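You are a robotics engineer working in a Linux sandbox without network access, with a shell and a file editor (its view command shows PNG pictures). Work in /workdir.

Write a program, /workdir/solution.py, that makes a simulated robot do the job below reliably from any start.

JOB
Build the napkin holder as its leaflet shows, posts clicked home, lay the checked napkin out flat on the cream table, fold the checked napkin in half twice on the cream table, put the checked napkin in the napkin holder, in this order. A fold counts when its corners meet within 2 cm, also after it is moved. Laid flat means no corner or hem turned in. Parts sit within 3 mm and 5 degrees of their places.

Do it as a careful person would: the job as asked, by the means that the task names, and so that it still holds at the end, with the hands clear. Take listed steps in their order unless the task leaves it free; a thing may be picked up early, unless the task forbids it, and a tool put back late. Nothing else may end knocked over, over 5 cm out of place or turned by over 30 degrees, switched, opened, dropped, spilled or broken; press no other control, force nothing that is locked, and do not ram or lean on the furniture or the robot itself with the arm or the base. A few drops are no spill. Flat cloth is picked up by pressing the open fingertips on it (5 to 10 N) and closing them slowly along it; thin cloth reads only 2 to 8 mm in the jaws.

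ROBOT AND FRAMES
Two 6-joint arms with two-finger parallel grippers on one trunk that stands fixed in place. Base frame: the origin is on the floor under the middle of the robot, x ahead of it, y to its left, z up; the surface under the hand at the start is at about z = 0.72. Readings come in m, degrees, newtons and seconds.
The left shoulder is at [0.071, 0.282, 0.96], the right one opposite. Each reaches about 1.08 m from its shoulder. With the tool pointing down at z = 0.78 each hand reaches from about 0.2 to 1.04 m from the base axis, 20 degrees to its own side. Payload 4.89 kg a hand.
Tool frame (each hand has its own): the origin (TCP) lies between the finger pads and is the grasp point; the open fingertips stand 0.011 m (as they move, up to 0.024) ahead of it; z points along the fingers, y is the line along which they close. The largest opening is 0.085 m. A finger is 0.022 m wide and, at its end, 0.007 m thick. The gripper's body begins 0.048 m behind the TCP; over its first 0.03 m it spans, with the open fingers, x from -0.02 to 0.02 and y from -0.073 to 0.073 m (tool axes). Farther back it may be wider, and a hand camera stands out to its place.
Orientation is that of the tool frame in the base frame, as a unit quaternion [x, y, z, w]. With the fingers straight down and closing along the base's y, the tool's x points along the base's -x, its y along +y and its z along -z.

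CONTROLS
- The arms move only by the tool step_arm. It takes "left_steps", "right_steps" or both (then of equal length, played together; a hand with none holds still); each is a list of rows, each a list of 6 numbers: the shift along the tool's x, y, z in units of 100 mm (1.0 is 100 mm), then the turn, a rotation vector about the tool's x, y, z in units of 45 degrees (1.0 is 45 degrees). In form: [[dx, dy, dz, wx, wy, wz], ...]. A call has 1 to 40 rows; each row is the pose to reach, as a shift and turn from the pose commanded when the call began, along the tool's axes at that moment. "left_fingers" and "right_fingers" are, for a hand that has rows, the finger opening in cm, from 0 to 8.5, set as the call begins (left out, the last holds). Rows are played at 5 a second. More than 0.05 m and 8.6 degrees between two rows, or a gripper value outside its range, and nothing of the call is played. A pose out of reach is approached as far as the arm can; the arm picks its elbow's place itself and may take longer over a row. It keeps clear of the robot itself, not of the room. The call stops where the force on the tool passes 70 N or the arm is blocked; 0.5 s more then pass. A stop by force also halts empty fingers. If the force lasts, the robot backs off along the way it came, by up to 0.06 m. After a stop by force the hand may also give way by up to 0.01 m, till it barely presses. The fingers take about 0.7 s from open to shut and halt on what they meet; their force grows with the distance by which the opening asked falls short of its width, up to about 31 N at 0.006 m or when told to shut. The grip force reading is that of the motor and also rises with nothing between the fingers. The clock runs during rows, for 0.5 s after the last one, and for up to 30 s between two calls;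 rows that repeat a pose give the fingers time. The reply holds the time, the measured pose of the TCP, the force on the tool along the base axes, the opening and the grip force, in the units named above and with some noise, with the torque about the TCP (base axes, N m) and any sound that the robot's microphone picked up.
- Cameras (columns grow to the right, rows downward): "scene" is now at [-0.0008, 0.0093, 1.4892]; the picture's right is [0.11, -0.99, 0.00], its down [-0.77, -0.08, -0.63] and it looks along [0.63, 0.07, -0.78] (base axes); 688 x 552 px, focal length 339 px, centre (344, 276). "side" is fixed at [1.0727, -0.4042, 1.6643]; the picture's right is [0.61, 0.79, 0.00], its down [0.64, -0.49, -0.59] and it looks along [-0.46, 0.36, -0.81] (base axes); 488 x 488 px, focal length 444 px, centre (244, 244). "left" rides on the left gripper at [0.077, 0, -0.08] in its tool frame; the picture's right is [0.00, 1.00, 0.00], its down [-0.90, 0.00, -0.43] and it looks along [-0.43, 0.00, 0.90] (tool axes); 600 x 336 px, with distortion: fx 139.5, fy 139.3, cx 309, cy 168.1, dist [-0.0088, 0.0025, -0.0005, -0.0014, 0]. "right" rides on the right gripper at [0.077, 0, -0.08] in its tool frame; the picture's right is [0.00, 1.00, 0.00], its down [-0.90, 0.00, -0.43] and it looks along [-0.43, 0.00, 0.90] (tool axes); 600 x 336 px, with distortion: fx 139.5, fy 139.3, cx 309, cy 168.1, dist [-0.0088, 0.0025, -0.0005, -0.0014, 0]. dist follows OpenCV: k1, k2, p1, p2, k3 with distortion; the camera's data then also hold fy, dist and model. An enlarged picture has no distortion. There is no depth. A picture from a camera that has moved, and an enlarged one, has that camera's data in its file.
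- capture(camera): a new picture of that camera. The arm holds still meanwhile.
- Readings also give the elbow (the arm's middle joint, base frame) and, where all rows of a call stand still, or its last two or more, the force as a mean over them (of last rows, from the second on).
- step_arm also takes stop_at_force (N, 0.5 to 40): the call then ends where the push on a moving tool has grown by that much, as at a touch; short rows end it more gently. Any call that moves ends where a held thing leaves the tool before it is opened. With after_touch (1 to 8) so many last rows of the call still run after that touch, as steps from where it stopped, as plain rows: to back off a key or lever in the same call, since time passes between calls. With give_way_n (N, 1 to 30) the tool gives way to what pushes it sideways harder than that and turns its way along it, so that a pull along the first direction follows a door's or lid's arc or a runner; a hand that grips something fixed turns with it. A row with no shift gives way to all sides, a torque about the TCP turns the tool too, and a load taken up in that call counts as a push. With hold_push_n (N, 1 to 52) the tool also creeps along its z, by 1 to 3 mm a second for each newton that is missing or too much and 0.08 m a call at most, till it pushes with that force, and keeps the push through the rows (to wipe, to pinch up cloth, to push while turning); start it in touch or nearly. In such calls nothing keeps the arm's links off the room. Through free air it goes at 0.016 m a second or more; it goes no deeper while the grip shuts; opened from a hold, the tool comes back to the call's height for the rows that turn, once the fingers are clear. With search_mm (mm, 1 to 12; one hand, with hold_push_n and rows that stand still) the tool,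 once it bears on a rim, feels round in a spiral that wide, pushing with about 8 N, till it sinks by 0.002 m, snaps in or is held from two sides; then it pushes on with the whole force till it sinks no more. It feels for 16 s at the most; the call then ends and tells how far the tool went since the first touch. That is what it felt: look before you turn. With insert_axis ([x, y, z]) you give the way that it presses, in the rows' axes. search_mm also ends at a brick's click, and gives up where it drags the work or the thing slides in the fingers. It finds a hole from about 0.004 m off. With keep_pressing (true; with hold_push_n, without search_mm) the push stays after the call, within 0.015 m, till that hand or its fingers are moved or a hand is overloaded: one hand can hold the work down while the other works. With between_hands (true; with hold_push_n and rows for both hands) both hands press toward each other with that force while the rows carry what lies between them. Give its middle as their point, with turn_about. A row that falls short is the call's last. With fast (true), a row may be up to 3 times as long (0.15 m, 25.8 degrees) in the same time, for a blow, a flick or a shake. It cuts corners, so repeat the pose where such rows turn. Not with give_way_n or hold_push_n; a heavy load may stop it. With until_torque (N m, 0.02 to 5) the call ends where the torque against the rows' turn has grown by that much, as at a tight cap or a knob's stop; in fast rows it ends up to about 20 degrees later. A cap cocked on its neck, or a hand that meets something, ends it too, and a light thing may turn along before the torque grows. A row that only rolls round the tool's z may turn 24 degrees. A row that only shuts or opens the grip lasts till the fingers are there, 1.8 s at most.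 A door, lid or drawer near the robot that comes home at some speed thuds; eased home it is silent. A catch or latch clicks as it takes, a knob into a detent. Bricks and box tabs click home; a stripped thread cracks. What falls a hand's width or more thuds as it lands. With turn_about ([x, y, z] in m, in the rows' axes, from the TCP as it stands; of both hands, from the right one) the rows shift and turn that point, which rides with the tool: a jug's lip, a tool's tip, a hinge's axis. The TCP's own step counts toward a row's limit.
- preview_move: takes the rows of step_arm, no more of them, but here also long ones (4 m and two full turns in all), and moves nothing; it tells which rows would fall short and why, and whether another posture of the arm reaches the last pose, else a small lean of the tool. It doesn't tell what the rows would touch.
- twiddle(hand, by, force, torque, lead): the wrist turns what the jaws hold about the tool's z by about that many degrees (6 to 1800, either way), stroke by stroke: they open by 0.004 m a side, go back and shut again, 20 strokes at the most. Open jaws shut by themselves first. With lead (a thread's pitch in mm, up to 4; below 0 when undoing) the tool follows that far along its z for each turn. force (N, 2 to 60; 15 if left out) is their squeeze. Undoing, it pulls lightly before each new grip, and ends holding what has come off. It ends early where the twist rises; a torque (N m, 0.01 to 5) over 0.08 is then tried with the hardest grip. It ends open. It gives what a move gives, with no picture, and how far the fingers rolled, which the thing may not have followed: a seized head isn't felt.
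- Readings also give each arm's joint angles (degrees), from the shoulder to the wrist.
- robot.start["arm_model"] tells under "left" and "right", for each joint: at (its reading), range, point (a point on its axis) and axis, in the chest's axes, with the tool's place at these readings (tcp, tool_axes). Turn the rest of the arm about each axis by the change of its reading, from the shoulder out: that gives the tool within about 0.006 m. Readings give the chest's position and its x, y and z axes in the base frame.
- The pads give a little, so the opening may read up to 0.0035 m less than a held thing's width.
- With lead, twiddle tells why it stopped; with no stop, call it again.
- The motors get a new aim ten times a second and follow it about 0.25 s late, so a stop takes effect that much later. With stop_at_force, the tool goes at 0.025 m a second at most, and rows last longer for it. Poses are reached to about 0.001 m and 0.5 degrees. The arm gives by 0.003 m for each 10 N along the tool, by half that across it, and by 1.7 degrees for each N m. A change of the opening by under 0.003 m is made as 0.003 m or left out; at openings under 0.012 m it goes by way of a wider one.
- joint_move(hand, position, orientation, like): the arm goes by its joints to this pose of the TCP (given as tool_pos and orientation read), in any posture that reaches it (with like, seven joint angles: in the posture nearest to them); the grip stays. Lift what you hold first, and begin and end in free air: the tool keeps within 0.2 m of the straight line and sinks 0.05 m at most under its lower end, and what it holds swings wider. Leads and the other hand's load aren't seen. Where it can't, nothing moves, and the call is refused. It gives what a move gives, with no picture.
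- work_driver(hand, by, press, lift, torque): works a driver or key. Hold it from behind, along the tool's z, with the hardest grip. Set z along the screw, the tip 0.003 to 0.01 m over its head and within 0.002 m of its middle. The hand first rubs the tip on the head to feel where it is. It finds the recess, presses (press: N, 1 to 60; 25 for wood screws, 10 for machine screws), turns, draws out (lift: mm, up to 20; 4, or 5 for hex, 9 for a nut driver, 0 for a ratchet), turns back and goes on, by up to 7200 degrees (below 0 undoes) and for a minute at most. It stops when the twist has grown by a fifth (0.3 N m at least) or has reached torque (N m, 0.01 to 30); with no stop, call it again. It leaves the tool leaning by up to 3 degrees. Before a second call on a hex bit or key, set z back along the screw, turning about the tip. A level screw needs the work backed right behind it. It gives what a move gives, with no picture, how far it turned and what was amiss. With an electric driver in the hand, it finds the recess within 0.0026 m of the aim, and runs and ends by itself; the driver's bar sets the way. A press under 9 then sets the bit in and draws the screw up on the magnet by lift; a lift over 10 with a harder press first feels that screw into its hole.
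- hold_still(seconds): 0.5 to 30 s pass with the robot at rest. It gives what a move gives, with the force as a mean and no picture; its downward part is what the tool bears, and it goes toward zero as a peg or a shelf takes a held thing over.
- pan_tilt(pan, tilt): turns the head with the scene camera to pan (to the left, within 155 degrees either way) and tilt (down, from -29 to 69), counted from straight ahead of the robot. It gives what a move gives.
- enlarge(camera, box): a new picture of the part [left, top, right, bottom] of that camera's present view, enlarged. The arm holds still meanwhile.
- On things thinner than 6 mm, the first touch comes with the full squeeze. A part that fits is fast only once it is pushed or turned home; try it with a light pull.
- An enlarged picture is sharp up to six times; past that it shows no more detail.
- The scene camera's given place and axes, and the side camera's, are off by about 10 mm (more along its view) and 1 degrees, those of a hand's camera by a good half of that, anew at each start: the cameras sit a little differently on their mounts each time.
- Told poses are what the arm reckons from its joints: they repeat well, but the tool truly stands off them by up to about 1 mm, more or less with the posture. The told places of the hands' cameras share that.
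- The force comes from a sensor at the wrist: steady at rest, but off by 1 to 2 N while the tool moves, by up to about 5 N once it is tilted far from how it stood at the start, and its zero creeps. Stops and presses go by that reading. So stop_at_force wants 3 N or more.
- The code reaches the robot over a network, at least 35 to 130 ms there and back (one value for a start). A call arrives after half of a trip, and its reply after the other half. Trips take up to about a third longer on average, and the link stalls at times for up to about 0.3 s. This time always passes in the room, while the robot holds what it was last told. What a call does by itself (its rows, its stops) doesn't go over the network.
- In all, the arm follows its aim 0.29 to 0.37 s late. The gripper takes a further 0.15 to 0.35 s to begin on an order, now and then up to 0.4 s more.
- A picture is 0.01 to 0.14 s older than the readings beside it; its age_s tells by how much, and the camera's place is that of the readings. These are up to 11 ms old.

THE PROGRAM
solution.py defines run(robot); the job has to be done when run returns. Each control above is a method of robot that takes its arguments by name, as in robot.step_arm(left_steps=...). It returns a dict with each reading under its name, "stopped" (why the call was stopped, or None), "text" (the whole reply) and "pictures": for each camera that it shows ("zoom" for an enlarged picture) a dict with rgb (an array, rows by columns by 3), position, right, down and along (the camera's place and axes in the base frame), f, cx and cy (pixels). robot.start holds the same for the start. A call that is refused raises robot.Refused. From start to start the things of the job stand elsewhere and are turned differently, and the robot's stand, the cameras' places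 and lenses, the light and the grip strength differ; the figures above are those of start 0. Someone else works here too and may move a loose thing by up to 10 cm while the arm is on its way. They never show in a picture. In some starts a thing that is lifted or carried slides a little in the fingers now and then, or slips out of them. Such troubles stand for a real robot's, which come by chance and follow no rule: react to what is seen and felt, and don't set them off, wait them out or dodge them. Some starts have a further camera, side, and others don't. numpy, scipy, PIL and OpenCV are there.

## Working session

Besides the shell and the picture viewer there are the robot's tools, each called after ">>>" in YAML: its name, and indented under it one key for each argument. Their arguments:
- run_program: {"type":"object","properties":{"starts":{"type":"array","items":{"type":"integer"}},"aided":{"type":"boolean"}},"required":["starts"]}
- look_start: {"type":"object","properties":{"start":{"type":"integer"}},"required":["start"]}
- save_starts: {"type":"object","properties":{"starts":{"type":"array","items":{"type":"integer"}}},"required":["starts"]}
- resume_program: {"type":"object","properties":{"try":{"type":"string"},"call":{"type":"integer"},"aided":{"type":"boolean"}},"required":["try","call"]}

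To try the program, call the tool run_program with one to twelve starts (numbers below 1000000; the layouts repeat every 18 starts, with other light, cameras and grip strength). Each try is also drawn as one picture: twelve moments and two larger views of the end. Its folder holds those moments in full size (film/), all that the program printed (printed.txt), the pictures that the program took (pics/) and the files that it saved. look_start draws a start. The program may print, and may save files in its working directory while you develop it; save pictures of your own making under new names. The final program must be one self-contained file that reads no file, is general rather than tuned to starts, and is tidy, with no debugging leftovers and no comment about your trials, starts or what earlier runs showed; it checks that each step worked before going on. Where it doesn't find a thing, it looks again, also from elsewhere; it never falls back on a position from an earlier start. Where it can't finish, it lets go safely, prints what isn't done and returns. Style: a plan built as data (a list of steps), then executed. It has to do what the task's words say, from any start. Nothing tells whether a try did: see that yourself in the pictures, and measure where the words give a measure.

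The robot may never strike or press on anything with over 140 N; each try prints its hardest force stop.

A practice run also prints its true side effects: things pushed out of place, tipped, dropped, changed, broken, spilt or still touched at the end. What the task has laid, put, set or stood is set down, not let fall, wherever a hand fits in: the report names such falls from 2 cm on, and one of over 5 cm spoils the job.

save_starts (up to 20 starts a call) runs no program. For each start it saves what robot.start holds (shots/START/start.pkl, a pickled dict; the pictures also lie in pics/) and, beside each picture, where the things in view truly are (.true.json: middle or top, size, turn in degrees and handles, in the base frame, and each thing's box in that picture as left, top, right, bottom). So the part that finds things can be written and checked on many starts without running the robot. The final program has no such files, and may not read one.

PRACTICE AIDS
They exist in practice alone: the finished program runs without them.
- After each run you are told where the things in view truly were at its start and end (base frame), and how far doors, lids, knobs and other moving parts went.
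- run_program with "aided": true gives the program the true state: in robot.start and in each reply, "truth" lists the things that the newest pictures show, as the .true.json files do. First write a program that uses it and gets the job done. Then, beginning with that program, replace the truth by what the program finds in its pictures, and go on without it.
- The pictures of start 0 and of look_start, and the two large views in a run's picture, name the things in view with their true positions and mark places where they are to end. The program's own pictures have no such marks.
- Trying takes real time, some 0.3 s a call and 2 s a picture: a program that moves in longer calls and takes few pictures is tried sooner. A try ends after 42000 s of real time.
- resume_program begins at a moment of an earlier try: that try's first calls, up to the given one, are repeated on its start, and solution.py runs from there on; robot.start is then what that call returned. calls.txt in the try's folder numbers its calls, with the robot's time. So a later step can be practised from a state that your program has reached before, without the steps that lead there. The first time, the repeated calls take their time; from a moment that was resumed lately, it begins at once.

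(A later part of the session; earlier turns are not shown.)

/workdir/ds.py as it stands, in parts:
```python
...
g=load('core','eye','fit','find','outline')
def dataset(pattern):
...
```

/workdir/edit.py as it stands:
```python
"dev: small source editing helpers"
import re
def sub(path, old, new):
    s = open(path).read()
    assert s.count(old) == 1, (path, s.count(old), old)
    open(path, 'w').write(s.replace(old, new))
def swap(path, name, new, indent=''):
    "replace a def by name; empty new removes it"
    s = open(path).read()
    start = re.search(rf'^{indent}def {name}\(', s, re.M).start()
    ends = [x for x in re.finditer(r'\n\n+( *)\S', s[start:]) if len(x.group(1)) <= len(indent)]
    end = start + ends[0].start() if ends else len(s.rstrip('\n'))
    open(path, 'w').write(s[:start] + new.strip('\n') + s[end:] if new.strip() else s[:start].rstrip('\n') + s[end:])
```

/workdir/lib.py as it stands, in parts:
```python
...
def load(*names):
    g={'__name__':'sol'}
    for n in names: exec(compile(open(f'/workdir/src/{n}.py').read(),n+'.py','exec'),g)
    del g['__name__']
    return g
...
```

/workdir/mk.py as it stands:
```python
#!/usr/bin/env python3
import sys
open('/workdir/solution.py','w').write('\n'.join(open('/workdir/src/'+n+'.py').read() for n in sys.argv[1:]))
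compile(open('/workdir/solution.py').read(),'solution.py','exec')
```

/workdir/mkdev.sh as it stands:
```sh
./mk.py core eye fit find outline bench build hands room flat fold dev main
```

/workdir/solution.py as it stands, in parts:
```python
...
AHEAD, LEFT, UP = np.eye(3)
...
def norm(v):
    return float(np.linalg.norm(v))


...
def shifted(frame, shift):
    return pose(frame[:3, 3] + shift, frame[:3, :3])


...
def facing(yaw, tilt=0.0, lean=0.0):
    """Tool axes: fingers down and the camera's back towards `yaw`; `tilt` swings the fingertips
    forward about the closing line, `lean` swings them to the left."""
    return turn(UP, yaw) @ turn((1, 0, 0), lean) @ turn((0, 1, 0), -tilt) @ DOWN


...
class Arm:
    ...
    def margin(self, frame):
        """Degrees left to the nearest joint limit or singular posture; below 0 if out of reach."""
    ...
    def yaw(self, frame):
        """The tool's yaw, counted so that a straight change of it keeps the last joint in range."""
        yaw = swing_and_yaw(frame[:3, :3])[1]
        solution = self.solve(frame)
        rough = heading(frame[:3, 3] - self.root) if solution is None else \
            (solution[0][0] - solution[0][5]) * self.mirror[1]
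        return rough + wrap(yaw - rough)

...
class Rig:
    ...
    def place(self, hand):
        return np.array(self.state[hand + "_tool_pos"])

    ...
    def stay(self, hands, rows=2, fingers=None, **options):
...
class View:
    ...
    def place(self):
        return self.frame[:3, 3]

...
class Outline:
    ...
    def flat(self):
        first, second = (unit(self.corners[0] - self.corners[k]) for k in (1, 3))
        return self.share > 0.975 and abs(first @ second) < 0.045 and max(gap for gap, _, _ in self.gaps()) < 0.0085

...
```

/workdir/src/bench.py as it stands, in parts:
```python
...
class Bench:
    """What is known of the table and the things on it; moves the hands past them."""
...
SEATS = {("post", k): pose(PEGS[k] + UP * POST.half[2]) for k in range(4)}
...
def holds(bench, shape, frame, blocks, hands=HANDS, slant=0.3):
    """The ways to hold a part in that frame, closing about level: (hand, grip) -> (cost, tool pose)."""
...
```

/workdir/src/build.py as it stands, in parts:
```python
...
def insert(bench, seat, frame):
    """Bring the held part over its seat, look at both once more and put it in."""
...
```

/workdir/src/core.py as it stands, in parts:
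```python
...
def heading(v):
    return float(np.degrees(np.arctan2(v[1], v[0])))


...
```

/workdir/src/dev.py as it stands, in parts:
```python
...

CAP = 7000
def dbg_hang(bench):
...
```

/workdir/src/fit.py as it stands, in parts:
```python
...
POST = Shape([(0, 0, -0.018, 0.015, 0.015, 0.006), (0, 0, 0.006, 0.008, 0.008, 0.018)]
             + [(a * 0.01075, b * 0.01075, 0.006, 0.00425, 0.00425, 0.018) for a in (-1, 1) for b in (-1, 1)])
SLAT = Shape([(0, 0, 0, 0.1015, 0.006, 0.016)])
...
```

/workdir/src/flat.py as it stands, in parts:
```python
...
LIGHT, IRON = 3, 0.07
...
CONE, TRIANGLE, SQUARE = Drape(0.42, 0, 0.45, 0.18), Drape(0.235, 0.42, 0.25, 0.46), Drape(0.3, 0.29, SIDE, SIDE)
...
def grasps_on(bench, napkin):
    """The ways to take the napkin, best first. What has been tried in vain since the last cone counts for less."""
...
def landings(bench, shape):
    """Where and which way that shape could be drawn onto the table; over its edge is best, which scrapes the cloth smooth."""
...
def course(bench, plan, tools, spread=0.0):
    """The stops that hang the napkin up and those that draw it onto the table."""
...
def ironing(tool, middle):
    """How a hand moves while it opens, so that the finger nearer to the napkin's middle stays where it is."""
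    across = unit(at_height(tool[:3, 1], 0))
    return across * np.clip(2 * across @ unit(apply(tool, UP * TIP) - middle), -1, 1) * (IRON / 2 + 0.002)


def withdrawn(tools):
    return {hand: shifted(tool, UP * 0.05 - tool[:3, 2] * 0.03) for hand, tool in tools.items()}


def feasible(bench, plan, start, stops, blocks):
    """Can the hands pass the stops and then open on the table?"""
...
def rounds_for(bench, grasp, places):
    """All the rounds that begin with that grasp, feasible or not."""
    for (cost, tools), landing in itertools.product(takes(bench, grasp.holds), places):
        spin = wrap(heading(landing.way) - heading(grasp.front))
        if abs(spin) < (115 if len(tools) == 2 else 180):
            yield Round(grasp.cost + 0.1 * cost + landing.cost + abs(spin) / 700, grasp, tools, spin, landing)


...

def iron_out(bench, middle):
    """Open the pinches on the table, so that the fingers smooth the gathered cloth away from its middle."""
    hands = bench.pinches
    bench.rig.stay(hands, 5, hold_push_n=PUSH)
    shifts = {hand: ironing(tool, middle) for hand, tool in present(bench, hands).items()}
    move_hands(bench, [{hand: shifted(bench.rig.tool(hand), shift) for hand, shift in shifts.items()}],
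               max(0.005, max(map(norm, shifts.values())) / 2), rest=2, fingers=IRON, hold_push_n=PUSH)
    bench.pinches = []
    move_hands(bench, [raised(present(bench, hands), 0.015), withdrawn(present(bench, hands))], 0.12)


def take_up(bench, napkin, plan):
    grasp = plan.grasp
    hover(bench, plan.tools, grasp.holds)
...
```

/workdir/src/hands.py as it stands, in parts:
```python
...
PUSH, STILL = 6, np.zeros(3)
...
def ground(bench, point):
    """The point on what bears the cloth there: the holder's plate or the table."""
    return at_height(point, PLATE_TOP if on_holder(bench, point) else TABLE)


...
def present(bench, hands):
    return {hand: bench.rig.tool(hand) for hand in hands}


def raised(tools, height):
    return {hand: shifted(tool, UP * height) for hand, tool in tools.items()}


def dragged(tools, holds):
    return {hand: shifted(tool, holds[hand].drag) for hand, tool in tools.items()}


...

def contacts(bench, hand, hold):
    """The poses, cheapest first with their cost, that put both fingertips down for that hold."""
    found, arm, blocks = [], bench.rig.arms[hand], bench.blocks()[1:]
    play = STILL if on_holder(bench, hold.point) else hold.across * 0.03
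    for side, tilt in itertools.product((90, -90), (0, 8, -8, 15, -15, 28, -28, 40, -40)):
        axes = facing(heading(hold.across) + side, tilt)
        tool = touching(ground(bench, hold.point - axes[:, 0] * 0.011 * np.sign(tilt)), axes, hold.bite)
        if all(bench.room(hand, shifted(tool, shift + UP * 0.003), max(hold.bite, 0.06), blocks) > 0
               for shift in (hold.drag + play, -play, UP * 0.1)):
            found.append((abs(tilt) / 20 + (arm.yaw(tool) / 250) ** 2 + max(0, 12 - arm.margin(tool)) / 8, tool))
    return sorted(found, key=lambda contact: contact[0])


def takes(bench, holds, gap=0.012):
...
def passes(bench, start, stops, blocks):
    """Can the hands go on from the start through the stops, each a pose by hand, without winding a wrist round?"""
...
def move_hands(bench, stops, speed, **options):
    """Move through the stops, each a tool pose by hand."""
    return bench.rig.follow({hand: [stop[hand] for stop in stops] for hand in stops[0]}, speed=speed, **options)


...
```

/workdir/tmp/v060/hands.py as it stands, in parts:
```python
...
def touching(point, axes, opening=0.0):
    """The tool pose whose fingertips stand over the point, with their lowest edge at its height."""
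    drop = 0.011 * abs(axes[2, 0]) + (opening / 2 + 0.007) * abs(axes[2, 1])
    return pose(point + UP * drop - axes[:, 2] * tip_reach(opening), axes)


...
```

View /workdir/tmp/out.png

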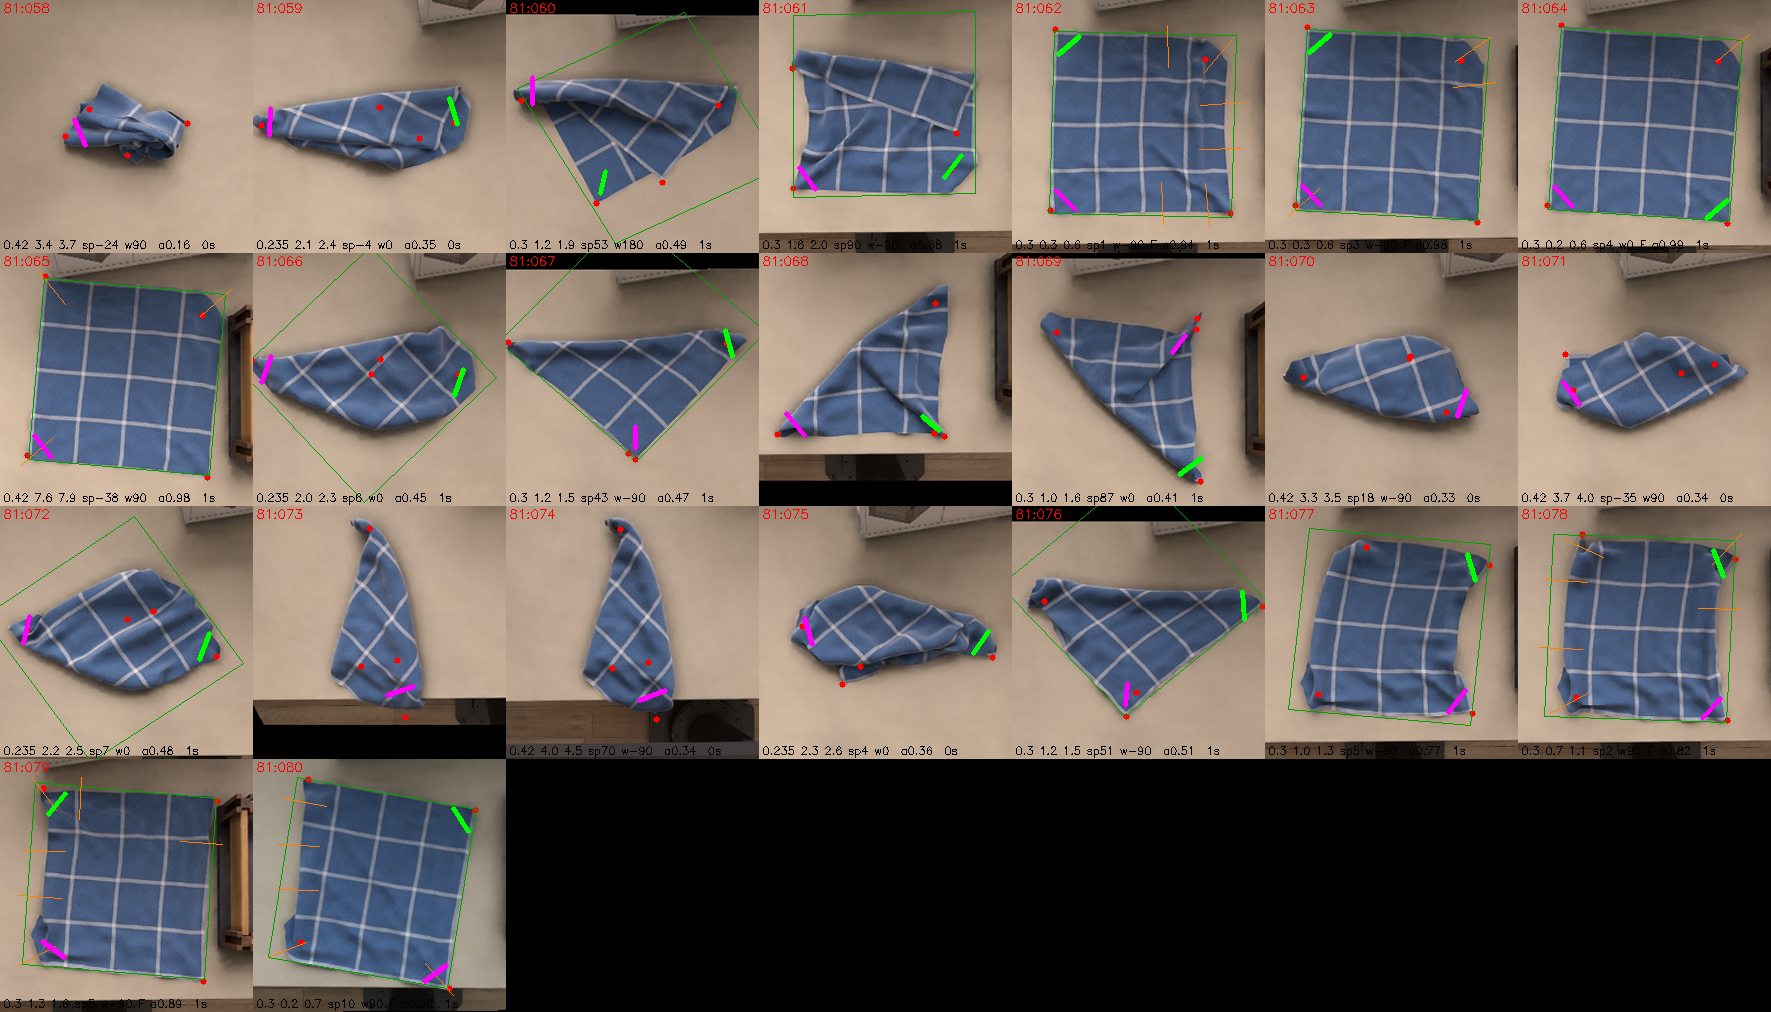

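```bash
cd /workdir; cat > tmp/why.py <<'EOF'
"why no square round"
import sys; sys.path.insert(0,'/workdir')
import ds,types,time,pickle,cv2
from ds import *
G=load('core','eye','fit','find','outline','bench','build','hands','room','flat'); G['variant']=lambda n,o:o[0]; ds.g.update(G); globals().update(G)
for name,n,v,c,s in dataset(sys.argv[1]):
    bench=b=Bench(types.SimpleNamespace(start=pickle.load(open('shots/0/start.pkl','rb'))))
    b.table,b.holder,b.spot,b.trail=s['table'],s['holder'],s['spot'],s['trail']; b.back,b.back_end=s['back']; b.fitted={k:(POST if k[0]=='post' else SLAT) for k in SEATS}
    blocks=bench.blocks(); places=list(landings(bench,SQUARE))
    print('share',n.share,'ways',collections.Counter(round(heading(l.way)) for l in places),'spot',b.spot,'back',s['back'],'holder',b.holder[:2,3],'table',b.table.min(0))
    for gr in [x for x in grasps_on(bench,n) if x.shape is SQUARE]:
            rs=list(rounds_for(bench,gr,places))
            print(round(gr.cost,2),gr.turned,[(h,x.point.round(2)[:2].tolist(),round(heading(x.across)),[round(np.degrees(np.arccos(-t[2,2]))) for c,t in contacts(bench,h,x)[:2]]) for h,x in gr.holds.items()],'front',round(heading(gr.front)),len(rs))
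            why=collections.Counter()
            for p in rs:
                tools=dragged(p.tools,gr.holds); st=list(itertools.chain(*course(bench,p,tools,.01)))
                k=next((k for k in range(len(st)) if not passes(bench,([tools]+st)[k],st[k:k+1],blocks)),None)
                why[round(heading(p.landing.way)),k if k is not None else ('ok' if feasible(bench,p,tools,iter(st),blocks) else 'end')]+=1
            print('   ',dict(why))
EOF
python3 tmp/why.py runs/060_start81/d065_cloth.pkl
```

```text
share 0.9804583747866485 ways Counter({-90: 18, 90: 16, 0: 15, 180: 3}) spot [0.47513989 0.07026576 0.72      ] back (np.float64(0.6551398866912903), np.float64(0.3652657613495123)) holder [ 0.4581712  -0.30089142] table [ 0.22550926 -0.7546884   0.72      ]
0.22 True [('left', [0.35, 0.16], -139, [0, 0]), ('right', [0.32, -0.12], -49, [])] front -5 0
    {}
0.26 True [('left', [0.35, 0.16], -139, [0, 0]), ('right', [0.63, 0.14], 123, [])] front -95 0
    {}
0.26 True [('left', [0.63, 0.14], 123, []), ('right', [0.35, 0.16], -139, [0, 0])] front -95 0
    {}
0.82 False [('left', [0.35, 0.16], -139, [0, 0]), ('right', [0.32, -0.12], -49, [])] front 175 0
    {}
0.86 False [('left', [0.35, 0.16], -139, [0, 0]), ('right', [0.63, 0.14], 123, [])] front 85 0
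    {}
0.86 False [('left', [0.63, 0.14], 123, []), ('right', [0.35, 0.16], -139, [0, 0])] front 85 0
    {}
1.0 True [('left', [0.6, -0.12], 49, []), ('right', [0.32, -0.12], -49, [])] front 85 0
    {}
1.0 True [('left', [0.32, -0.12], -49, []), ('right', [0.6, -0.12], 49, [])] front 85 0
    {}
1.05 True [('left', [0.63, 0.14], 123, []), ('right', [0.6, -0.12], 49, [])] front 175 0
    {}
1.6 False [('left', [0.6, -0.12], 49, []), ('right', [0.32, -0.12], -49, [])] front -95 0
    {}
1.6 False [('left', [0.32, -0.12], -49, []), ('right', [0.6, -0.12], 49, [])] front -95 0
    {}
1.65 False [('left', [0.63, 0.14], 123, []), ('right', [0.6, -0.12], 49, [])] front -5 0
    {}
```

```bash
cd /workdir; python3 - <<'EOF'
import sys; sys.path.insert(0,'/workdir')
from edit import *
swap('src/hands.py','contacts','''
def contacts(bench, hand, hold):
    """The poses, cheapest first with their cost, that put both fingertips down for that hold."""
    found, arm, blocks = [], bench.rig.arms[hand], bench.blocks()[1:]
    for side, tilt in itertools.product((90, -90), (0, 8, -8, 15, -15, 28, -28, 40, -40)):
        axes = facing(heading(hold.across) + side, tilt)
        tool = touching(ground(bench, hold.point - axes[:, 0] * 0.011 * np.sign(tilt)), axes, hold.bite)
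        room = min(bench.room(hand, shifted(tool, shift + UP * 0.005), max(hold.bite, 0.06), blocks)
                   for shift in (STILL, hold.drag * 1.3, UP * 0.1))
        if room > 0.002:
            found.append((abs(tilt) / 20 + (arm.yaw(tool) / 250) ** 2 + max(0, 12 - arm.margin(tool)) / 8 + 20 * max(0, 0.02 - room), tool))
    return sorted(found, key=lambda contact: contact[0])
''')
swap('src/flat.py','iron_out','''
def iron_out(bench, middle):
    """Open the pinches on the table, so that the fingers smooth the gathered cloth away from its middle where there is room."""
    hands, blocks, ends = bench.pinches, bench.blocks()[1:], {}
    bench.rig.stay(hands, 5, hold_push_n=PUSH)
    for hand, tool in present(bench, hands).items():
        end = shifted(tool, ironing(tool, middle))
        ends[hand] = end if bench.room(hand, end, IRON, blocks) > 0 else tool
    longest = max(norm(end[:3, 3] - bench.rig.place(hand)) for hand, end in ends.items())
    move_hands(bench, [ends], max(0.005, longest / 2), rest=2, fingers=IRON, hold_push_n=PUSH)
    bench.pinches = []
    move_hands(bench, [raised(present(bench, hands), 0.015), withdrawn(present(bench, hands))], 0.12)
''')
EOF
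python3 tmp/why.py runs/060_start81/d065_cloth.pkl | head -14; (U=1 N=0 python3 mock.py 9 2>&1 | grep -v '^      ' &  U=1 N=0 python3 mock.py 13 2>&1| grep -v '^      ' ; wait); ./mkdev.sh; python3 -m pyflakes solution.py 2>/dev/null | head
```

```text
share 0.9804583747866485 ways Counter({-90: 18, 90: 16, 0: 15, 180: 3}) spot [0.47513989 0.07026576 0.72      ] back (np.float64(0.6551398866912903), np.float64(0.3652657613495123)) holder [ 0.4581712  -0.30089142] table [ 0.22550926 -0.7546884   0.72      ]
0.22 True [('left', [0.35, 0.16], -139, [0, 0]), ('right', [0.32, -0.12], -49, [0, 8])] front -5 196
    {(0, 'end'): 9, (0, 'ok'): 12, (90, 'ok'): 32, (-90, 4): 18, (-90, 3): 18, (0, 9): 11, (90, 2): 32, (0, 3): 8, (0, 2): 20, (-90, 1): 36}
0.26 True [('left', [0.35, 0.16], -139, [0, 0]), ('right', [0.63, 0.14], 123, [8, 15])] front -95 72
    {(0, 3): 15, (180, 'ok'): 2, (180, 9): 4, (-90, 4): 12, (-90, 'ok'): 3, (-90, 3): 18, (0, 2): 15, (-90, 8): 3}
0.26 True [('left', [0.63, 0.14], 123, [8, 15]), ('right', [0.35, 0.16], -139, [0, 0])] front -95 72
    {(0, 9): 9, (0, 'ok'): 6, (180, 2): 6, (-90, 2): 22, (-90, 3): 13, (0, 4): 9, (0, 5): 4, (0, 6): 2, (-90, 4): 1}
0.82 False [('left', [0.35, 0.16], -139, [0, 0]), ('right', [0.32, -0.12], -49, [0, 8])] front 175 148
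    {(90, 9): 12, (90, 8): 16, (90, 7): 4, (180, 'ok'): 8, (-90, 4): 22, (-90, 'ok'): 14, (-90, 3): 28, (-90, 2): 8, (90, 1): 32, (180, 8): 2, (180, 7): 2}
0.86 False [('left', [0.35, 0.16], -139, [0, 0]), ('right', [0.63, 0.14], 123, [8, 15])] front 85 68
    {(0, 'ok'): 30, (90, 'ok'): 14, (90, 'end'): 2, (180, 2): 6, (90, 3): 13, (90, 4): 3}
0.86 False [('left', [0.63, 0.14], 123, [8, 15]), ('right', [0.35, 0.16], -139, [0, 0])] front 85 68
    {(0, 2): 26, (0, 1): 4, (90, 9): 13, (90, 8): 15, (90, 7): 2, (180, 'ok'): 3, (90, 'ok'): 2, (180, 3): 1, (180, 4): 2}
1.0 True [('left', [0.6, -0.12], 49, [0, 8]), ('right', [0.32, -0.12], -49, [0, 8])] front 85 68
13 (0.89, 0.045) ok spot [0.83 0.03] holder [ 0.77 -0.4 ] t 726 cpu 42 11 [('after spread_out', 'left', [0.93, 0.14, 0.83], 1), ('spread_out', 'right', 'room', [0.81, -0.36, 0.76], -0.001)] 
9 (0.49, 0.145) ok spot [0.46 0.06] holder [ 0.46 -0.31] t 834 cpu 50 5 [('spread_out', 'left', 'room', [0.42, -0.34, 0.76], -0.001)] 
```

```bash
cd /workdir; sed -i 's/^CAP = 7000/CAP = 5400/' src/dev.py; ./mkdev.sh; grep -n "^CAP" solution.py; mkdir -p tmp/v061; cp src/{core,eye,fit,find,outline,bench,build,hands,room,flat,fold,dev,main}.py tmp/v061/
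```

```text
2548:CAP = 5400
2553:CAP = 5400
```

>>> run_program:
  starts: [84,85,86,87,88,89,90,91,92,93,94,95]
  aided: true

```text
start 84: the program crashed; ended at 744 s after 345 calls; force stops 0; side effects: none; picture: runs/061_start84/film.png
truly, at the start (base frame, m): oak slat middle [0.612, 0.096, 0.736], turned -91.0 degrees; oak slat middle [0.576, 0.049, 0.736], turned -91.0 degrees; oak slat middle [0.854, -0.122, 0.736], turned -178.0 degrees; oak slat middle [0.864, -0.258, 0.736], turned 160.0 degrees; grooved post middle [0.593, -0.279, 0.735], turned 143.0 degrees; grooved post middle [0.72, -0.332, 0.735], turned -21.0 degrees; grooved post middle [0.604, -0.161, 0.735], turned -122.0 degrees; grooved post middle [0.696, -0.247, 0.735], turned 72.0 degrees; checked napkin middle [0.781, 0.406, 0.74], its own corners [[0.71, 0.413, 0.721], [0.793, 0.307, 0.722], [0.918, 0.425, 0.721], [0.73, 0.524, 0.721]], 25% lying open; cream table top [0.885, -0.27, 0.72], turned -90.0 degrees; napkin holder top [0.79, 0.045, 0.732], turned -90.0 degrees; napkin holder middle [0.79, 0.045, 0.73], turned -90.0 degrees
truly, at the end (base frame, m): oak slat middle [0.761, -0.224, 0.76], turned -179.0 degrees; oak slat middle [0.766, -0.445, 0.76], turned 1.0 degrees; oak slat middle [0.654, -0.336, 0.76], turned 91.0 degrees; oak slat middle [0.873, -0.331, 0.76], turned -89.0 degrees; grooved post middle [0.871, -0.222, 0.756], turned 180.0 degrees; grooved post middle [0.651, -0.227, 0.756], turned -179.0 degrees; grooved post middle [0.876, -0.442, 0.756], turned -87.0 degrees; grooved post middle [0.656, -0.447, 0.756], turned -86.0 degrees; checked napkin middle [0.739, 0.056, 0.732], its own corners [[0.734, 0.14, 0.721], [0.741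, 0.255, 0.723], [0.721, 0.039, 0.721], [0.715, -0.124, 0.721]], 41% lying open; cream table top [0.885, -0.27, 0.72], turned -90.0 degrees; napkin holder top [0.763, -0.334, 0.732], turned -89.0 degrees
slide the far slat in: the part does not go in
Traceback (most recent call last):
  File "solution.py", line 2634, in run
    undone = work_through(bench, mishaps)
  File "solution.py", line 2619, in work_through
    step.action(bench, *step.arguments)
    ~~~~~~~~~~~^^^^^^^^^^^^^^^^^^^^^^^^
  File "solution.py", line 2221, in lay_flat
    napkin = smooth(bench, see_napkin(bench))
                           ~~~~~~~~~~^^^^^^^
  File "solution.py", line 1617, in see_napkin
    dbg_cloth(bench, view, napkin, whole)
    ~~~~~~~~~^^^^^^^^^^^^^^^^^^^^^^^^^^^^
  File "solution.py", line 2512, in dbg_cloth
    pickle.dump(dict(truth=t, table=bench.table, holder=bench.holder, spot=bench.spot, trail=bench.trail, back=(bench.back, bench.back_end), middle=None if napkin is None else napkin.middle, call=bench.rig.n, fitted=list(bench.fitted), eyes={h: (e.mount, e.trim, e.white, e.lens.f, e.lens.centre) for h, e in bench.eyes.items()}, more={k: v for k, v in vars(bench).items() if k not in ('rig', 'eyes', 'fitted', 'loose', 'load')}), open(f'd{DBG:03d}_state.pk', 'wb'))
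    ~~~~~~~~~~~^^^^^^^^^^^^^^^^^^^^^^^^^^^^^^^^^^^^^^^^^^^^^^^^^^^^^^^^^^^^^^^^^^^^^^^^^^^^^^^^^^^^^^^^^^^^^^^^^^^^^^^^^^^^^^^^^^^^^^^^^^^^^^^^^^^^^^^^^^^^^^^^^^^^^^^^^^^^^^^^^^^^^^^^^^^^^^^^^^^^^^^^^^^^^^^^^^^^^^^^^^^^^^^^^^^^^^^^^^^^^^^^^^^^^^^^^^^^^^^^^^^^^^^^^^^^^^^^^^^^^^^^^^^^^^^^^^^^^^^^^^^^^^^^^^^^^^^^^^^^^^^^^^^^^^^^^^^^^^^^^^^^^^^^^^^^^^^^^^^^^^^^^^^^^^^^^^^^^^^^^^^^^^^^^^^^^^^^^^^^^^^^^^^^^^^^^^^^^^^^^^^^^^^^^^^^^^^^^^^^^^^^^^^^^^^^^^^^^^^^^^^^^^^^^^^
_pickle.PicklingError: Can't pickle <class '<run_path>.Grasp'>: import of module '<run_path>' failed

start 85: the program crashed; ended at 620 s after 317 calls; force stops 0; side effects: none; picture: runs/061_start85/film.png
truly, at the start (base frame, m): oak slat middle [0.737, 0.072, 0.736], turned -90.0 degrees; oak slat middle [0.691, 0.088, 0.736], turned -86.0 degrees; oak slat middle [0.927, -0.212, 0.736], turned -176.0 degrees; oak slat middle [0.916, -0.137, 0.736], turned 167.0 degrees; grooved post middle [0.754, -0.136, 0.744], turned -85.0 degrees; grooved post middle [0.742, -0.278, 0.735], turned -118.0 degrees; grooved post middle [0.748, -0.334, 0.735], turned 35.0 degrees; grooved post middle [0.674, -0.138, 0.735], turned 145.0 degrees; checked napkin middle [0.894, 0.387, 0.741], its own corners [[0.839, 0.386, 0.723], [0.945, 0.301, 0.722], [0.872, 0.421, 0.758], [0.827, 0.497, 0.721]], 17% lying open; cream table top [0.985, -0.27, 0.72], turned -90.0 degrees; napkin holder top [0.89, 0.045, 0.732], turned -90.0 degrees
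truly, at the end (base frame, m): oak slat middle [0.76, -0.284, 0.76], turned -1.0 degrees; oak slat middle [0.756, -0.505, 0.76], turned -1.0 degrees; oak slat middle [0.868, -0.396, 0.76], turned -91.0 degrees; oak slat middle [0.649, -0.392, 0.76], turned -91.0 degrees; grooved post middle [0.87, -0.286, 0.756], turned -92.0 degrees; grooved post middle [0.647, -0.503, 0.756], turned -90.0 degrees; grooved post middle [0.65, -0.283, 0.756], turned 179.0 degrees; grooved post middle [0.867, -0.506, 0.756], turned 179.0 degrees; checked napkin middle [0.829, -0.029, 0.733], its own corners [[0.738, 0.094, 0.721], [0.871, 0.145, 0.721], [0.807, -0.102, 0.721], [0.819, -0.191, 0.721]], 33% lying open; cream table top [0.985, -0.27, 0.72], turned -90.0 degrees; napkin holder top [0.758, -0.395, 0.732], turned -91.0 degrees
Traceback (most recent call last):
  File "solution.py", line 2634, in run
    undone = work_through(bench, mishaps)
  File "solution.py", line 2619, in work_through
    step.action(bench, *step.arguments)
    ~~~~~~~~~~~^^^^^^^^^^^^^^^^^^^^^^^^
  File "solution.py", line 2221, in lay_flat
    napkin = smooth(bench, see_napkin(bench))
                           ~~~~~~~~~~^^^^^^^
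  File "solution.py", line 1617, in see_napkin
    dbg_cloth(bench, view, napkin, whole)
    ~~~~~~~~~^^^^^^^^^^^^^^^^^^^^^^^^^^^^
  File "solution.py", line 2512, in dbg_cloth
    pickle.dump(dict(truth=t, table=bench.table, holder=bench.holder, spot=bench.spot, trail=bench.trail, back=(bench.back, bench.back_end), middle=None if napkin is None else napkin.middle, call=bench.rig.n, fitted=list(bench.fitted), eyes={h: (e.mount, e.trim, e.white, e.lens.f, e.lens.centre) for h, e in bench.eyes.items()}, more={k: v for k, v in vars(bench).items() if k not in ('rig', 'eyes', 'fitted', 'loose', 'load')}), open(f'd{DBG:03d}_state.pk', 'wb'))
    ~~~~~~~~~~~^^^^^^^^^^^^^^^^^^^^^^^^^^^^^^^^^^^^^^^^^^^^^^^^^^^^^^^^^^^^^^^^^^^^^^^^^^^^^^^^^^^^^^^^^^^^^^^^^^^^^^^^^^^^^^^^^^^^^^^^^^^^^^^^^^^^^^^^^^^^^^^^^^^^^^^^^^^^^^^^^^^^^^^^^^^^^^^^^^^^^^^^^^^^^^^^^^^^^^^^^^^^^^^^^^^^^^^^^^^^^^^^^^^^^^^^^^^^^^^^^^^^^^^^^^^^^^^^^^^^^^^^^^^^^^^^^^^^^^^^^^^^^^^^^^^^^^^^^^^^^^^^^^^^^^^^^^^^^^^^^^^^^^^^^^^^^^^^^^^^^^^^^^^^^^^^^^^^^^^^^^^^^^^^^^^^^^^^^^^^^^^^^^^^^^^^^^^^^^^^^^^^^^^^^^^^^^^^^^^^^^^^^^^^^^^^^^^^^^^^^^^^^^^^^^^
_pickle.PicklingError: Can't pickle <class '<run_path>.Grasp'>: import of module '<run_path>' failed

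start 86: the program crashed; ended at 411 s after 265 calls; force stops 0; side effects: none; picture: runs/061_start86/film.png
truly, at the start (base frame, m): oak slat middle [0.44, -0.432, 0.736], turned -89.0 degrees; oak slat middle [0.397, -0.439, 0.736], turned -95.0 degrees; oak slat middle [0.568, -0.67, 0.736], turned -180.0 degrees; oak slat middle [0.652, -0.801, 0.736], turned -26.0 degrees; grooved post middle [0.496, -0.865, 0.735], turned -134.0 degrees; grooved post middle [0.383, -0.745, 0.735], turned 87.0 degrees; grooved post middle [0.414, -0.668, 0.735], turned -66.0 degrees; grooved post middle [0.49, -0.771, 0.735], turned 56.0 degrees; checked napkin middle [0.57, -0.096, 0.745], its own corners [[0.505, -0.086, 0.723], [0.595, -0.186, 0.726], [0.684, -0.106, 0.721], [0.544, 0.03, 0.722]], 24% lying open; cream table top [0.685, -0.77, 0.72], turned -90.0 degrees; napkin holder top [0.59, -0.455, 0.732], turned -90.0 degrees; napkin holder middle [0.59, -0.455, 0.73], turned -90.0 degrees; shutter rail middle [0.625, 0.36, 0.816], turned -90.0 degrees
truly, at the end (base frame, m): oak slat middle [0.591, -0.345, 0.76], turned 0.0 degrees; oak slat middle [0.589, -0.565, 0.76], turned 0.0 degrees; oak slat middle [0.48, -0.454, 0.76], turned -90.0 degrees; oak slat middle [0.701, -0.456, 0.76], turned 90.0 degrees; grooved post middle [0.7, -0.345, 0.756], turned 90.0 degrees; grooved post middle [0.48, -0.565, 0.756], turned 90.0 degrees; grooved post middle [0.48, -0.345, 0.756], turned 0.0 degrees; grooved post middle [0.7, -0.565, 0.756], turned 179.0 degrees; checked napkin middle [0.624, 0.035, 0.738], its own corners [[0.632, -0.029, 0.721], [0.638, -0.149, 0.742], [0.653, 0.069, 0.72], [0.566, 0.205, 0.724]], 31% lying open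; cream table top [0.685, -0.77, 0.72], turned -90.0 degrees; napkin holder top [0.59, -0.455, 0.732], turned -90.0 degrees
Traceback (most recent call last):
  File "solution.py", line 2634, in run
    undone = work_through(bench, mishaps)
  File "solution.py", line 2619, in work_through
    step.action(bench, *step.arguments)
    ~~~~~~~~~~~^^^^^^^^^^^^^^^^^^^^^^^^
  File "solution.py", line 2221, in lay_flat
    napkin = smooth(bench, see_napkin(bench))
                           ~~~~~~~~~~^^^^^^^
  File "solution.py", line 1617, in see_napkin
    dbg_cloth(bench, view, napkin, whole)
    ~~~~~~~~~^^^^^^^^^^^^^^^^^^^^^^^^^^^^
  File "solution.py", line 2512, in dbg_cloth
    pickle.dump(dict(truth=t, table=bench.table, holder=bench.holder, spot=bench.spot, trail=bench.trail, back=(bench.back, bench.back_end), middle=None if napkin is None else napkin.middle, call=bench.rig.n, fitted=list(bench.fitted), eyes={h: (e.mount, e.trim, e.white, e.lens.f, e.lens.centre) for h, e in bench.eyes.items()}, more={k: v for k, v in vars(bench).items() if k not in ('rig', 'eyes', 'fitted', 'loose', 'load')}), open(f'd{DBG:03d}_state.pk', 'wb'))
    ~~~~~~~~~~~^^^^^^^^^^^^^^^^^^^^^^^^^^^^^^^^^^^^^^^^^^^^^^^^^^^^^^^^^^^^^^^^^^^^^^^^^^^^^^^^^^^^^^^^^^^^^^^^^^^^^^^^^^^^^^^^^^^^^^^^^^^^^^^^^^^^^^^^^^^^^^^^^^^^^^^^^^^^^^^^^^^^^^^^^^^^^^^^^^^^^^^^^^^^^^^^^^^^^^^^^^^^^^^^^^^^^^^^^^^^^^^^^^^^^^^^^^^^^^^^^^^^^^^^^^^^^^^^^^^^^^^^^^^^^^^^^^^^^^^^^^^^^^^^^^^^^^^^^^^^^^^^^^^^^^^^^^^^^^^^^^^^^^^^^^^^^^^^^^^^^^^^^^^^^^^^^^^^^^^^^^^^^^^^^^^^^^^^^^^^^^^^^^^^^^^^^^^^^^^^^^^^^^^^^^^^^^^^^^^^^^^^^^^^^^^^^^^^^^^^^^^^^^^^^^^
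_pickle.PicklingError: Can't pickle <class '<run_path>.Grasp'>: import of module '<run_path>' failed

start 87: the program crashed; ended at 615 s after 343 calls; force stops 0; side effects: none; picture: runs/061_start87/film.png
truly, at the start (base frame, m): oak slat middle [0.669, -0.042, 0.736], turned -91.0 degrees; oak slat middle [0.631, -0.018, 0.736], turned -94.0 degrees; oak slat middle [0.879, -0.385, 0.736], turned 56.0 degrees; oak slat middle [0.866, -0.268, 0.736], turned 3.0 degrees; grooved post middle [0.654, -0.182, 0.735], turned 52.0 degrees; grooved post middle [0.678, -0.247, 0.735], turned -67.0 degrees; grooved post middle [0.742, -0.337, 0.735], turned 57.0 degrees; grooved post middle [0.891, -0.218, 0.735], turned -108.0 degrees; checked napkin middle [0.839, 0.286, 0.74], its own corners [[0.771, 0.317, 0.721], [0.813, 0.192, 0.723], [0.917, 0.322, 0.749], [0.857, 0.408, 0.721]], 25% lying open; cream table top [0.935, -0.37, 0.72], turned -90.0 degrees; napkin holder top [0.84, -0.055, 0.732], turned -90.0 degrees; napkin holder middle [0.84, -0.055, 0.73], turned -90.0 degrees
truly, at the end (base frame, m): oak slat middle [0.806, -0.296, 0.76], turned 180.0 degrees; oak slat middle [0.804, -0.517, 0.76], turned 0.0 degrees; oak slat middle [0.915, -0.407, 0.76], turned 90.0 degrees; oak slat middle [0.695, -0.406, 0.76], turned -90.0 degrees; grooved post middle [0.914, -0.517, 0.756], turned 180.0 degrees; grooved post middle [0.915, -0.297, 0.756], turned -180.0 degrees; grooved post middle [0.694, -0.516, 0.756], turned 179.0 degrees; grooved post middle [0.695, -0.296, 0.756], turned 180.0 degrees; checked napkin middle [0.758, -0.017, 0.729], its own corners [[0.756, 0.05, 0.721], [0.765, 0.187, 0.723], [0.777, -0.052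, 0.721], [0.704, -0.207, 0.724]], 40% lying open; cream table top [0.935, -0.37, 0.72], turned -90.0 degrees; napkin holder top [0.805, -0.407, 0.732], turned -90.0 degrees
slide the far slat in: the part has slipped in or out of the fingers
slide the far slat in: the part does not go in
Traceback (most recent call last):
  File "solution.py", line 2634, in run
    undone = work_through(bench, mishaps)
  File "solution.py", line 2619, in work_through
    step.action(bench, *step.arguments)
    ~~~~~~~~~~~^^^^^^^^^^^^^^^^^^^^^^^^
  File "solution.py", line 2221, in lay_flat
    napkin = smooth(bench, see_napkin(bench))
                           ~~~~~~~~~~^^^^^^^
  File "solution.py", line 1617, in see_napkin
    dbg_cloth(bench, view, napkin, whole)
    ~~~~~~~~~^^^^^^^^^^^^^^^^^^^^^^^^^^^^
  File "solution.py", line 2512, in dbg_cloth
    pickle.dump(dict(truth=t, table=bench.table, holder=bench.holder, spot=bench.spot, trail=bench.trail, back=(bench.back, bench.back_end), middle=None if napkin is None else napkin.middle, call=bench.rig.n, fitted=list(bench.fitted), eyes={h: (e.mount, e.trim, e.white, e.lens.f, e.lens.centre) for h, e in bench.eyes.items()}, more={k: v for k, v in vars(bench).items() if k not in ('rig', 'eyes', 'fitted', 'loose', 'load')}), open(f'd{DBG:03d}_state.pk', 'wb'))
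    ~~~~~~~~~~~^^^^^^^^^^^^^^^^^^^^^^^^^^^^^^^^^^^^^^^^^^^^^^^^^^^^^^^^^^^^^^^^^^^^^^^^^^^^^^^^^^^^^^^^^^^^^^^^^^^^^^^^^^^^^^^^^^^^^^^^^^^^^^^^^^^^^^^^^^^^^^^^^^^^^^^^^^^^^^^^^^^^^^^^^^^^^^^^^^^^^^^^^^^^^^^^^^^^^^^^^^^^^^^^^^^^^^^^^^^^^^^^^^^^^^^^^^^^^^^^^^^^^^^^^^^^^^^^^^^^^^^^^^^^^^^^^^^^^^^^^^^^^^^^^^^^^^^^^^^^^^^^^^^^^^^^^^^^^^^^^^^^^^^^^^^^^^^^^^^^^^^^^^^^^^^^^^^^^^^^^^^^^^^^^^^^^^^^^^^^^^^^^^^^^^^^^^^^^^^^^^^^^^^^^^^^^^^^^^^^^^^^^^^^^^^^^^^^^^^^^^^^^^^^^^^
_pickle.PicklingError: Can't pickle <class '<run_path>.Grasp'>: import of module '<run_path>' failed

start 88: the program crashed; ended at 541 s after 327 calls; force stops 0; side effects: none; picture: runs/061_start88/film.png
truly, at the start (base frame, m): oak slat middle [0.374, 0.002, 0.736], turned -88.0 degrees; oak slat middle [0.326, -0.004, 0.736], turned -81.0 degrees; oak slat middle [0.554, -0.183, 0.736], turned 1.0 degrees; oak slat middle [0.588, -0.219, 0.736], turned -2.0 degrees; grooved post middle [0.526, -0.322, 0.735], turned 172.0 degrees; grooved post middle [0.519, -0.401, 0.735], turned -72.0 degrees; grooved post middle [0.34, -0.163, 0.735], turned -143.0 degrees; grooved post middle [0.412, -0.275, 0.735], turned -113.0 degrees; checked napkin middle [0.569, 0.338, 0.741], its own corners [[0.517, 0.345, 0.734], [0.577, 0.25, 0.722], [0.649, 0.351, 0.721], [0.518, 0.461, 0.721]], 20% lying open; cream table top [0.635, -0.32, 0.72], turned -90.0 degrees; napkin holder top [0.54, -0.005, 0.732], turned -90.0 degrees; napkin holder leaflet middle [0.821, -0.305, 0.853], turned -93.0 degrees; napkin holder middle [0.54, -0.005, 0.73], turned -90.0 degrees
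truly, at the end (base frame, m): oak slat middle [0.516, -0.156, 0.76], turned 179.0 degrees; oak slat middle [0.512, -0.376, 0.76], turned -1.0 degrees; oak slat middle [0.405, -0.264, 0.76], turned -91.0 degrees; oak slat middle [0.624, -0.267, 0.76], turned 89.0 degrees; grooved post middle [0.626, -0.158, 0.756], turned 179.0 degrees; grooved post middle [0.623, -0.378, 0.756], turned 89.0 degrees; grooved post middle [0.406, -0.155, 0.756], turned 0.0 degrees; grooved post middle [0.403, -0.374, 0.756], turned 89.0 degrees; checked napkin middle [0.616, 0.254, 0.729], its own corners [[0.618, 0.175, 0.721], [0.661, 0.058, 0.746], [0.559, 0.287, 0.721], [0.595, 0.458, 0.721]], 39% lying open; cream table top [0.635, -0.32, 0.72], turned -90.0 degrees; napkin holder top [0.515, -0.266, 0.732], turned -91.0 degrees; child t-shirt middle [0.557, -0.75, 0.742], its own corners (two of the hem, then the upper outer ends) [[0.507, -0.773, 0.723], [0.561, -0.744, 0.722], [0.589, -0.812, 0.721], [0.513, -0.635, 0.722]], the middle of its top edge [0.602, -0.715, 0.722], 22% lying open; left front window handle middle [1.029, 0.092, 1.277], turned to 0.0 degrees (shut 0.0, open 90.0)
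truly, parts that move: left front window handle turns from 0 (shut) to 90 (open) degrees: 0 at the start, 0 to 0 on the way, 0 at the end
slide the near slat in: the part does not go in
Traceback (most recent call last):
  File "solution.py", line 2634, in run
    undone = work_through(bench, mishaps)
  File "solution.py", line 2619, in work_through
    step.action(bench, *step.arguments)
    ~~~~~~~~~~~^^^^^^^^^^^^^^^^^^^^^^^^
  File "solution.py", line 2221, in lay_flat
    napkin = smooth(bench, see_napkin(bench))
                           ~~~~~~~~~~^^^^^^^
  File "solution.py", line 1617, in see_napkin
    dbg_cloth(bench, view, napkin, whole)
    ~~~~~~~~~^^^^^^^^^^^^^^^^^^^^^^^^^^^^
  File "solution.py", line 2512, in dbg_cloth
    pickle.dump(dict(truth=t, table=bench.table, holder=bench.holder, spot=bench.spot, trail=bench.trail, back=(bench.back, bench.back_end), middle=None if napkin is None else napkin.middle, call=bench.rig.n, fitted=list(bench.fitted), eyes={h: (e.mount, e.trim, e.white, e.lens.f, e.lens.centre) for h, e in bench.eyes.items()}, more={k: v for k, v in vars(bench).items() if k not in ('rig', 'eyes', 'fitted', 'loose', 'load')}), open(f'd{DBG:03d}_state.pk', 'wb'))
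    ~~~~~~~~~~~^^^^^^^^^^^^^^^^^^^^^^^^^^^^^^^^^^^^^^^^^^^^^^^^^^^^^^^^^^^^^^^^^^^^^^^^^^^^^^^^^^^^^^^^^^^^^^^^^^^^^^^^^^^^^^^^^^^^^^^^^^^^^^^^^^^^^^^^^^^^^^^^^^^^^^^^^^^^^^^^^^^^^^^^^^^^^^^^^^^^^^^^^^^^^^^^^^^^^^^^^^^^^^^^^^^^^^^^^^^^^^^^^^^^^^^^^^^^^^^^^^^^^^^^^^^^^^^^^^^^^^^^^^^^^^^^^^^^^^^^^^^^^^^^^^^^^^^^^^^^^^^^^^^^^^^^^^^^^^^^^^^^^^^^^^^^^^^^^^^^^^^^^^^^^^^^^^^^^^^^^^^^^^^^^^^^^^^^^^^^^^^^^^^^^^^^^^^^^^^^^^^^^^^^^^^^^^^^^^^^^^^^^^^^^^^^^^^^^^^^^^^^^^^^^^^
_pickle.PicklingError: Can't pickle <class '<run_path>.Grasp'>: import of module '<run_path>' failed

start 89: the program crashed; ended at 577 s after 337 calls; force stops 0; side effects: none; picture: runs/061_start89/film.png
truly, at the start (base frame, m): oak slat middle [0.572, 0.032, 0.736], turned -93.0 degrees; oak slat middle [0.522, 0.031, 0.736], turned -88.0 degrees; oak slat middle [0.754, -0.173, 0.736], turned 4.0 degrees; oak slat middle [0.737, -0.322, 0.736], turned 163.0 degrees; grooved post middle [0.778, -0.244, 0.735], turned 4.0 degrees; grooved post middle [0.54, -0.166, 0.735], turned 39.0 degrees; grooved post middle [0.649, -0.24, 0.744], turned -77.0 degrees; grooved post middle [0.541, -0.312, 0.735], turned -130.0 degrees; checked napkin middle [0.707, 0.383, 0.74], its own corners [[0.657, 0.366, 0.732], [0.755, 0.291, 0.722], [0.669, 0.362, 0.759], [0.631, 0.48, 0.721]], 17% lying open; cream table top [0.835, -0.32, 0.72], turned -90.0 degrees; napkin holder top [0.74, -0.005, 0.732], turned -90.0 degrees; napkin holder middle [0.74, -0.005, 0.73], turned -90.0 degrees; napkin holder leaflet middle [0.999, -0.226, 0.853], turned -87.0 degrees
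truly, at the end (base frame, m): oak slat middle [0.71, -0.289, 0.76], turned 0.0 degrees; oak slat middle [0.708, -0.509, 0.76], turned 0.0 degrees; oak slat middle [0.599, -0.398, 0.76], turned -90.0 degrees; oak slat middle [0.819, -0.398, 0.76], turned -90.0 degrees; grooved post middle [0.819, -0.289, 0.756], turned 180.0 degrees; grooved post middle [0.819, -0.509, 0.756], turned 180.0 degrees; grooved post middle [0.599, -0.509, 0.756], turned -179.0 degrees; grooved post middle [0.599, -0.289, 0.756], turned 179.0 degrees; checked napkin middle [0.669, -0.015, 0.728], its own corners [[0.731, 0.128, 0.721], [0.605, 0.123, 0.745], [0.741, -0.148, 0.721], [0.742, -0.067, 0.724]], 36% lying open; cream table top [0.835, -0.32, 0.72], turned -90.0 degrees; napkin holder top [0.709, -0.399, 0.732], turned -90.0 degrees
slide the right slat in: the part is no longer where it was
slide the near slat in: the part does not go in
Traceback (most recent call last):
  File "solution.py", line 2634, in run
    undone = work_through(bench, mishaps)
  File "solution.py", line 2619, in work_through
    step.action(bench, *step.arguments)
    ~~~~~~~~~~~^^^^^^^^^^^^^^^^^^^^^^^^
  File "solution.py", line 2221, in lay_flat
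    napkin = smooth(bench, see_napkin(bench))
                           ~~~~~~~~~~^^^^^^^
  File "solution.py", line 1617, in see_napkin
    dbg_cloth(bench, view, napkin, whole)
    ~~~~~~~~~^^^^^^^^^^^^^^^^^^^^^^^^^^^^
  File "solution.py", line 2512, in dbg_cloth
    pickle.dump(dict(truth=t, table=bench.table, holder=bench.holder, spot=bench.spot, trail=bench.trail, back=(bench.back, bench.back_end), middle=None if napkin is None else napkin.middle, call=bench.rig.n, fitted=list(bench.fitted), eyes={h: (e.mount, e.trim, e.white, e.lens.f, e.lens.centre) for h, e in bench.eyes.items()}, more={k: v for k, v in vars(bench).items() if k not in ('rig', 'eyes', 'fitted', 'loose', 'load')}), open(f'd{DBG:03d}_state.pk', 'wb'))
    ~~~~~~~~~~~^^^^^^^^^^^^^^^^^^^^^^^^^^^^^^^^^^^^^^^^^^^^^^^^^^^^^^^^^^^^^^^^^^^^^^^^^^^^^^^^^^^^^^^^^^^^^^^^^^^^^^^^^^^^^^^^^^^^^^^^^^^^^^^^^^^^^^^^^^^^^^^^^^^^^^^^^^^^^^^^^^^^^^^^^^^^^^^^^^^^^^^^^^^^^^^^^^^^^^^^^^^^^^^^^^^^^^^^^^^^^^^^^^^^^^^^^^^^^^^^^^^^^^^^^^^^^^^^^^^^^^^^^^^^^^^^^^^^^^^^^^^^^^^^^^^^^^^^^^^^^^^^^^^^^^^^^^^^^^^^^^^^^^^^^^^^^^^^^^^^^^^^^^^^^^^^^^^^^^^^^^^^^^^^^^^^^^^^^^^^^^^^^^^^^^^^^^^^^^^^^^^^^^^^^^^^^^^^^^^^^^^^^^^^^^^^^^^^^^^^^^^^^^^^^^^
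_pickle.PicklingError: Can't pickle <class '<run_path>.Grasp'>: import of module '<run_path>' failed

start 90: the program crashed; ended at 675 s after 330 calls; force stops 0; side effects: none; picture: runs/061_start90/film.png
truly, at the start (base frame, m): oak slat middle [0.523, 0.045, 0.736], turned -90.0 degrees; oak slat middle [0.489, 0.169, 0.736], turned 90.0 degrees; oak slat middle [0.637, -0.116, 0.736], turned 5.0 degrees; oak slat middle [0.701, -0.163, 0.736], turned 0.0 degrees; grooved post middle [0.59, -0.237, 0.735], turned -113.0 degrees; grooved post middle [0.461, -0.015, 0.735], turned 156.0 degrees; grooved post middle [0.803, -0.245, 0.735], turned -52.0 degrees; grooved post middle [0.522, -0.323, 0.735], turned 99.0 degrees; checked napkin middle [0.646, 0.419, 0.742], its own corners [[0.589, 0.449, 0.721], [0.632, 0.322, 0.725], [0.679, 0.314, 0.747], [0.668, 0.551, 0.721]], 24% lying open; cream table top [0.785, -0.27, 0.72], turned -90.0 degrees; napkin holder top [0.671, 0.046, 0.732], turned 89.0 degrees; napkin holder middle [0.671, 0.046, 0.73], turned 89.0 degrees; napkin holder leaflet middle [0.974, -0.224, 0.853], turned -97.0 degrees
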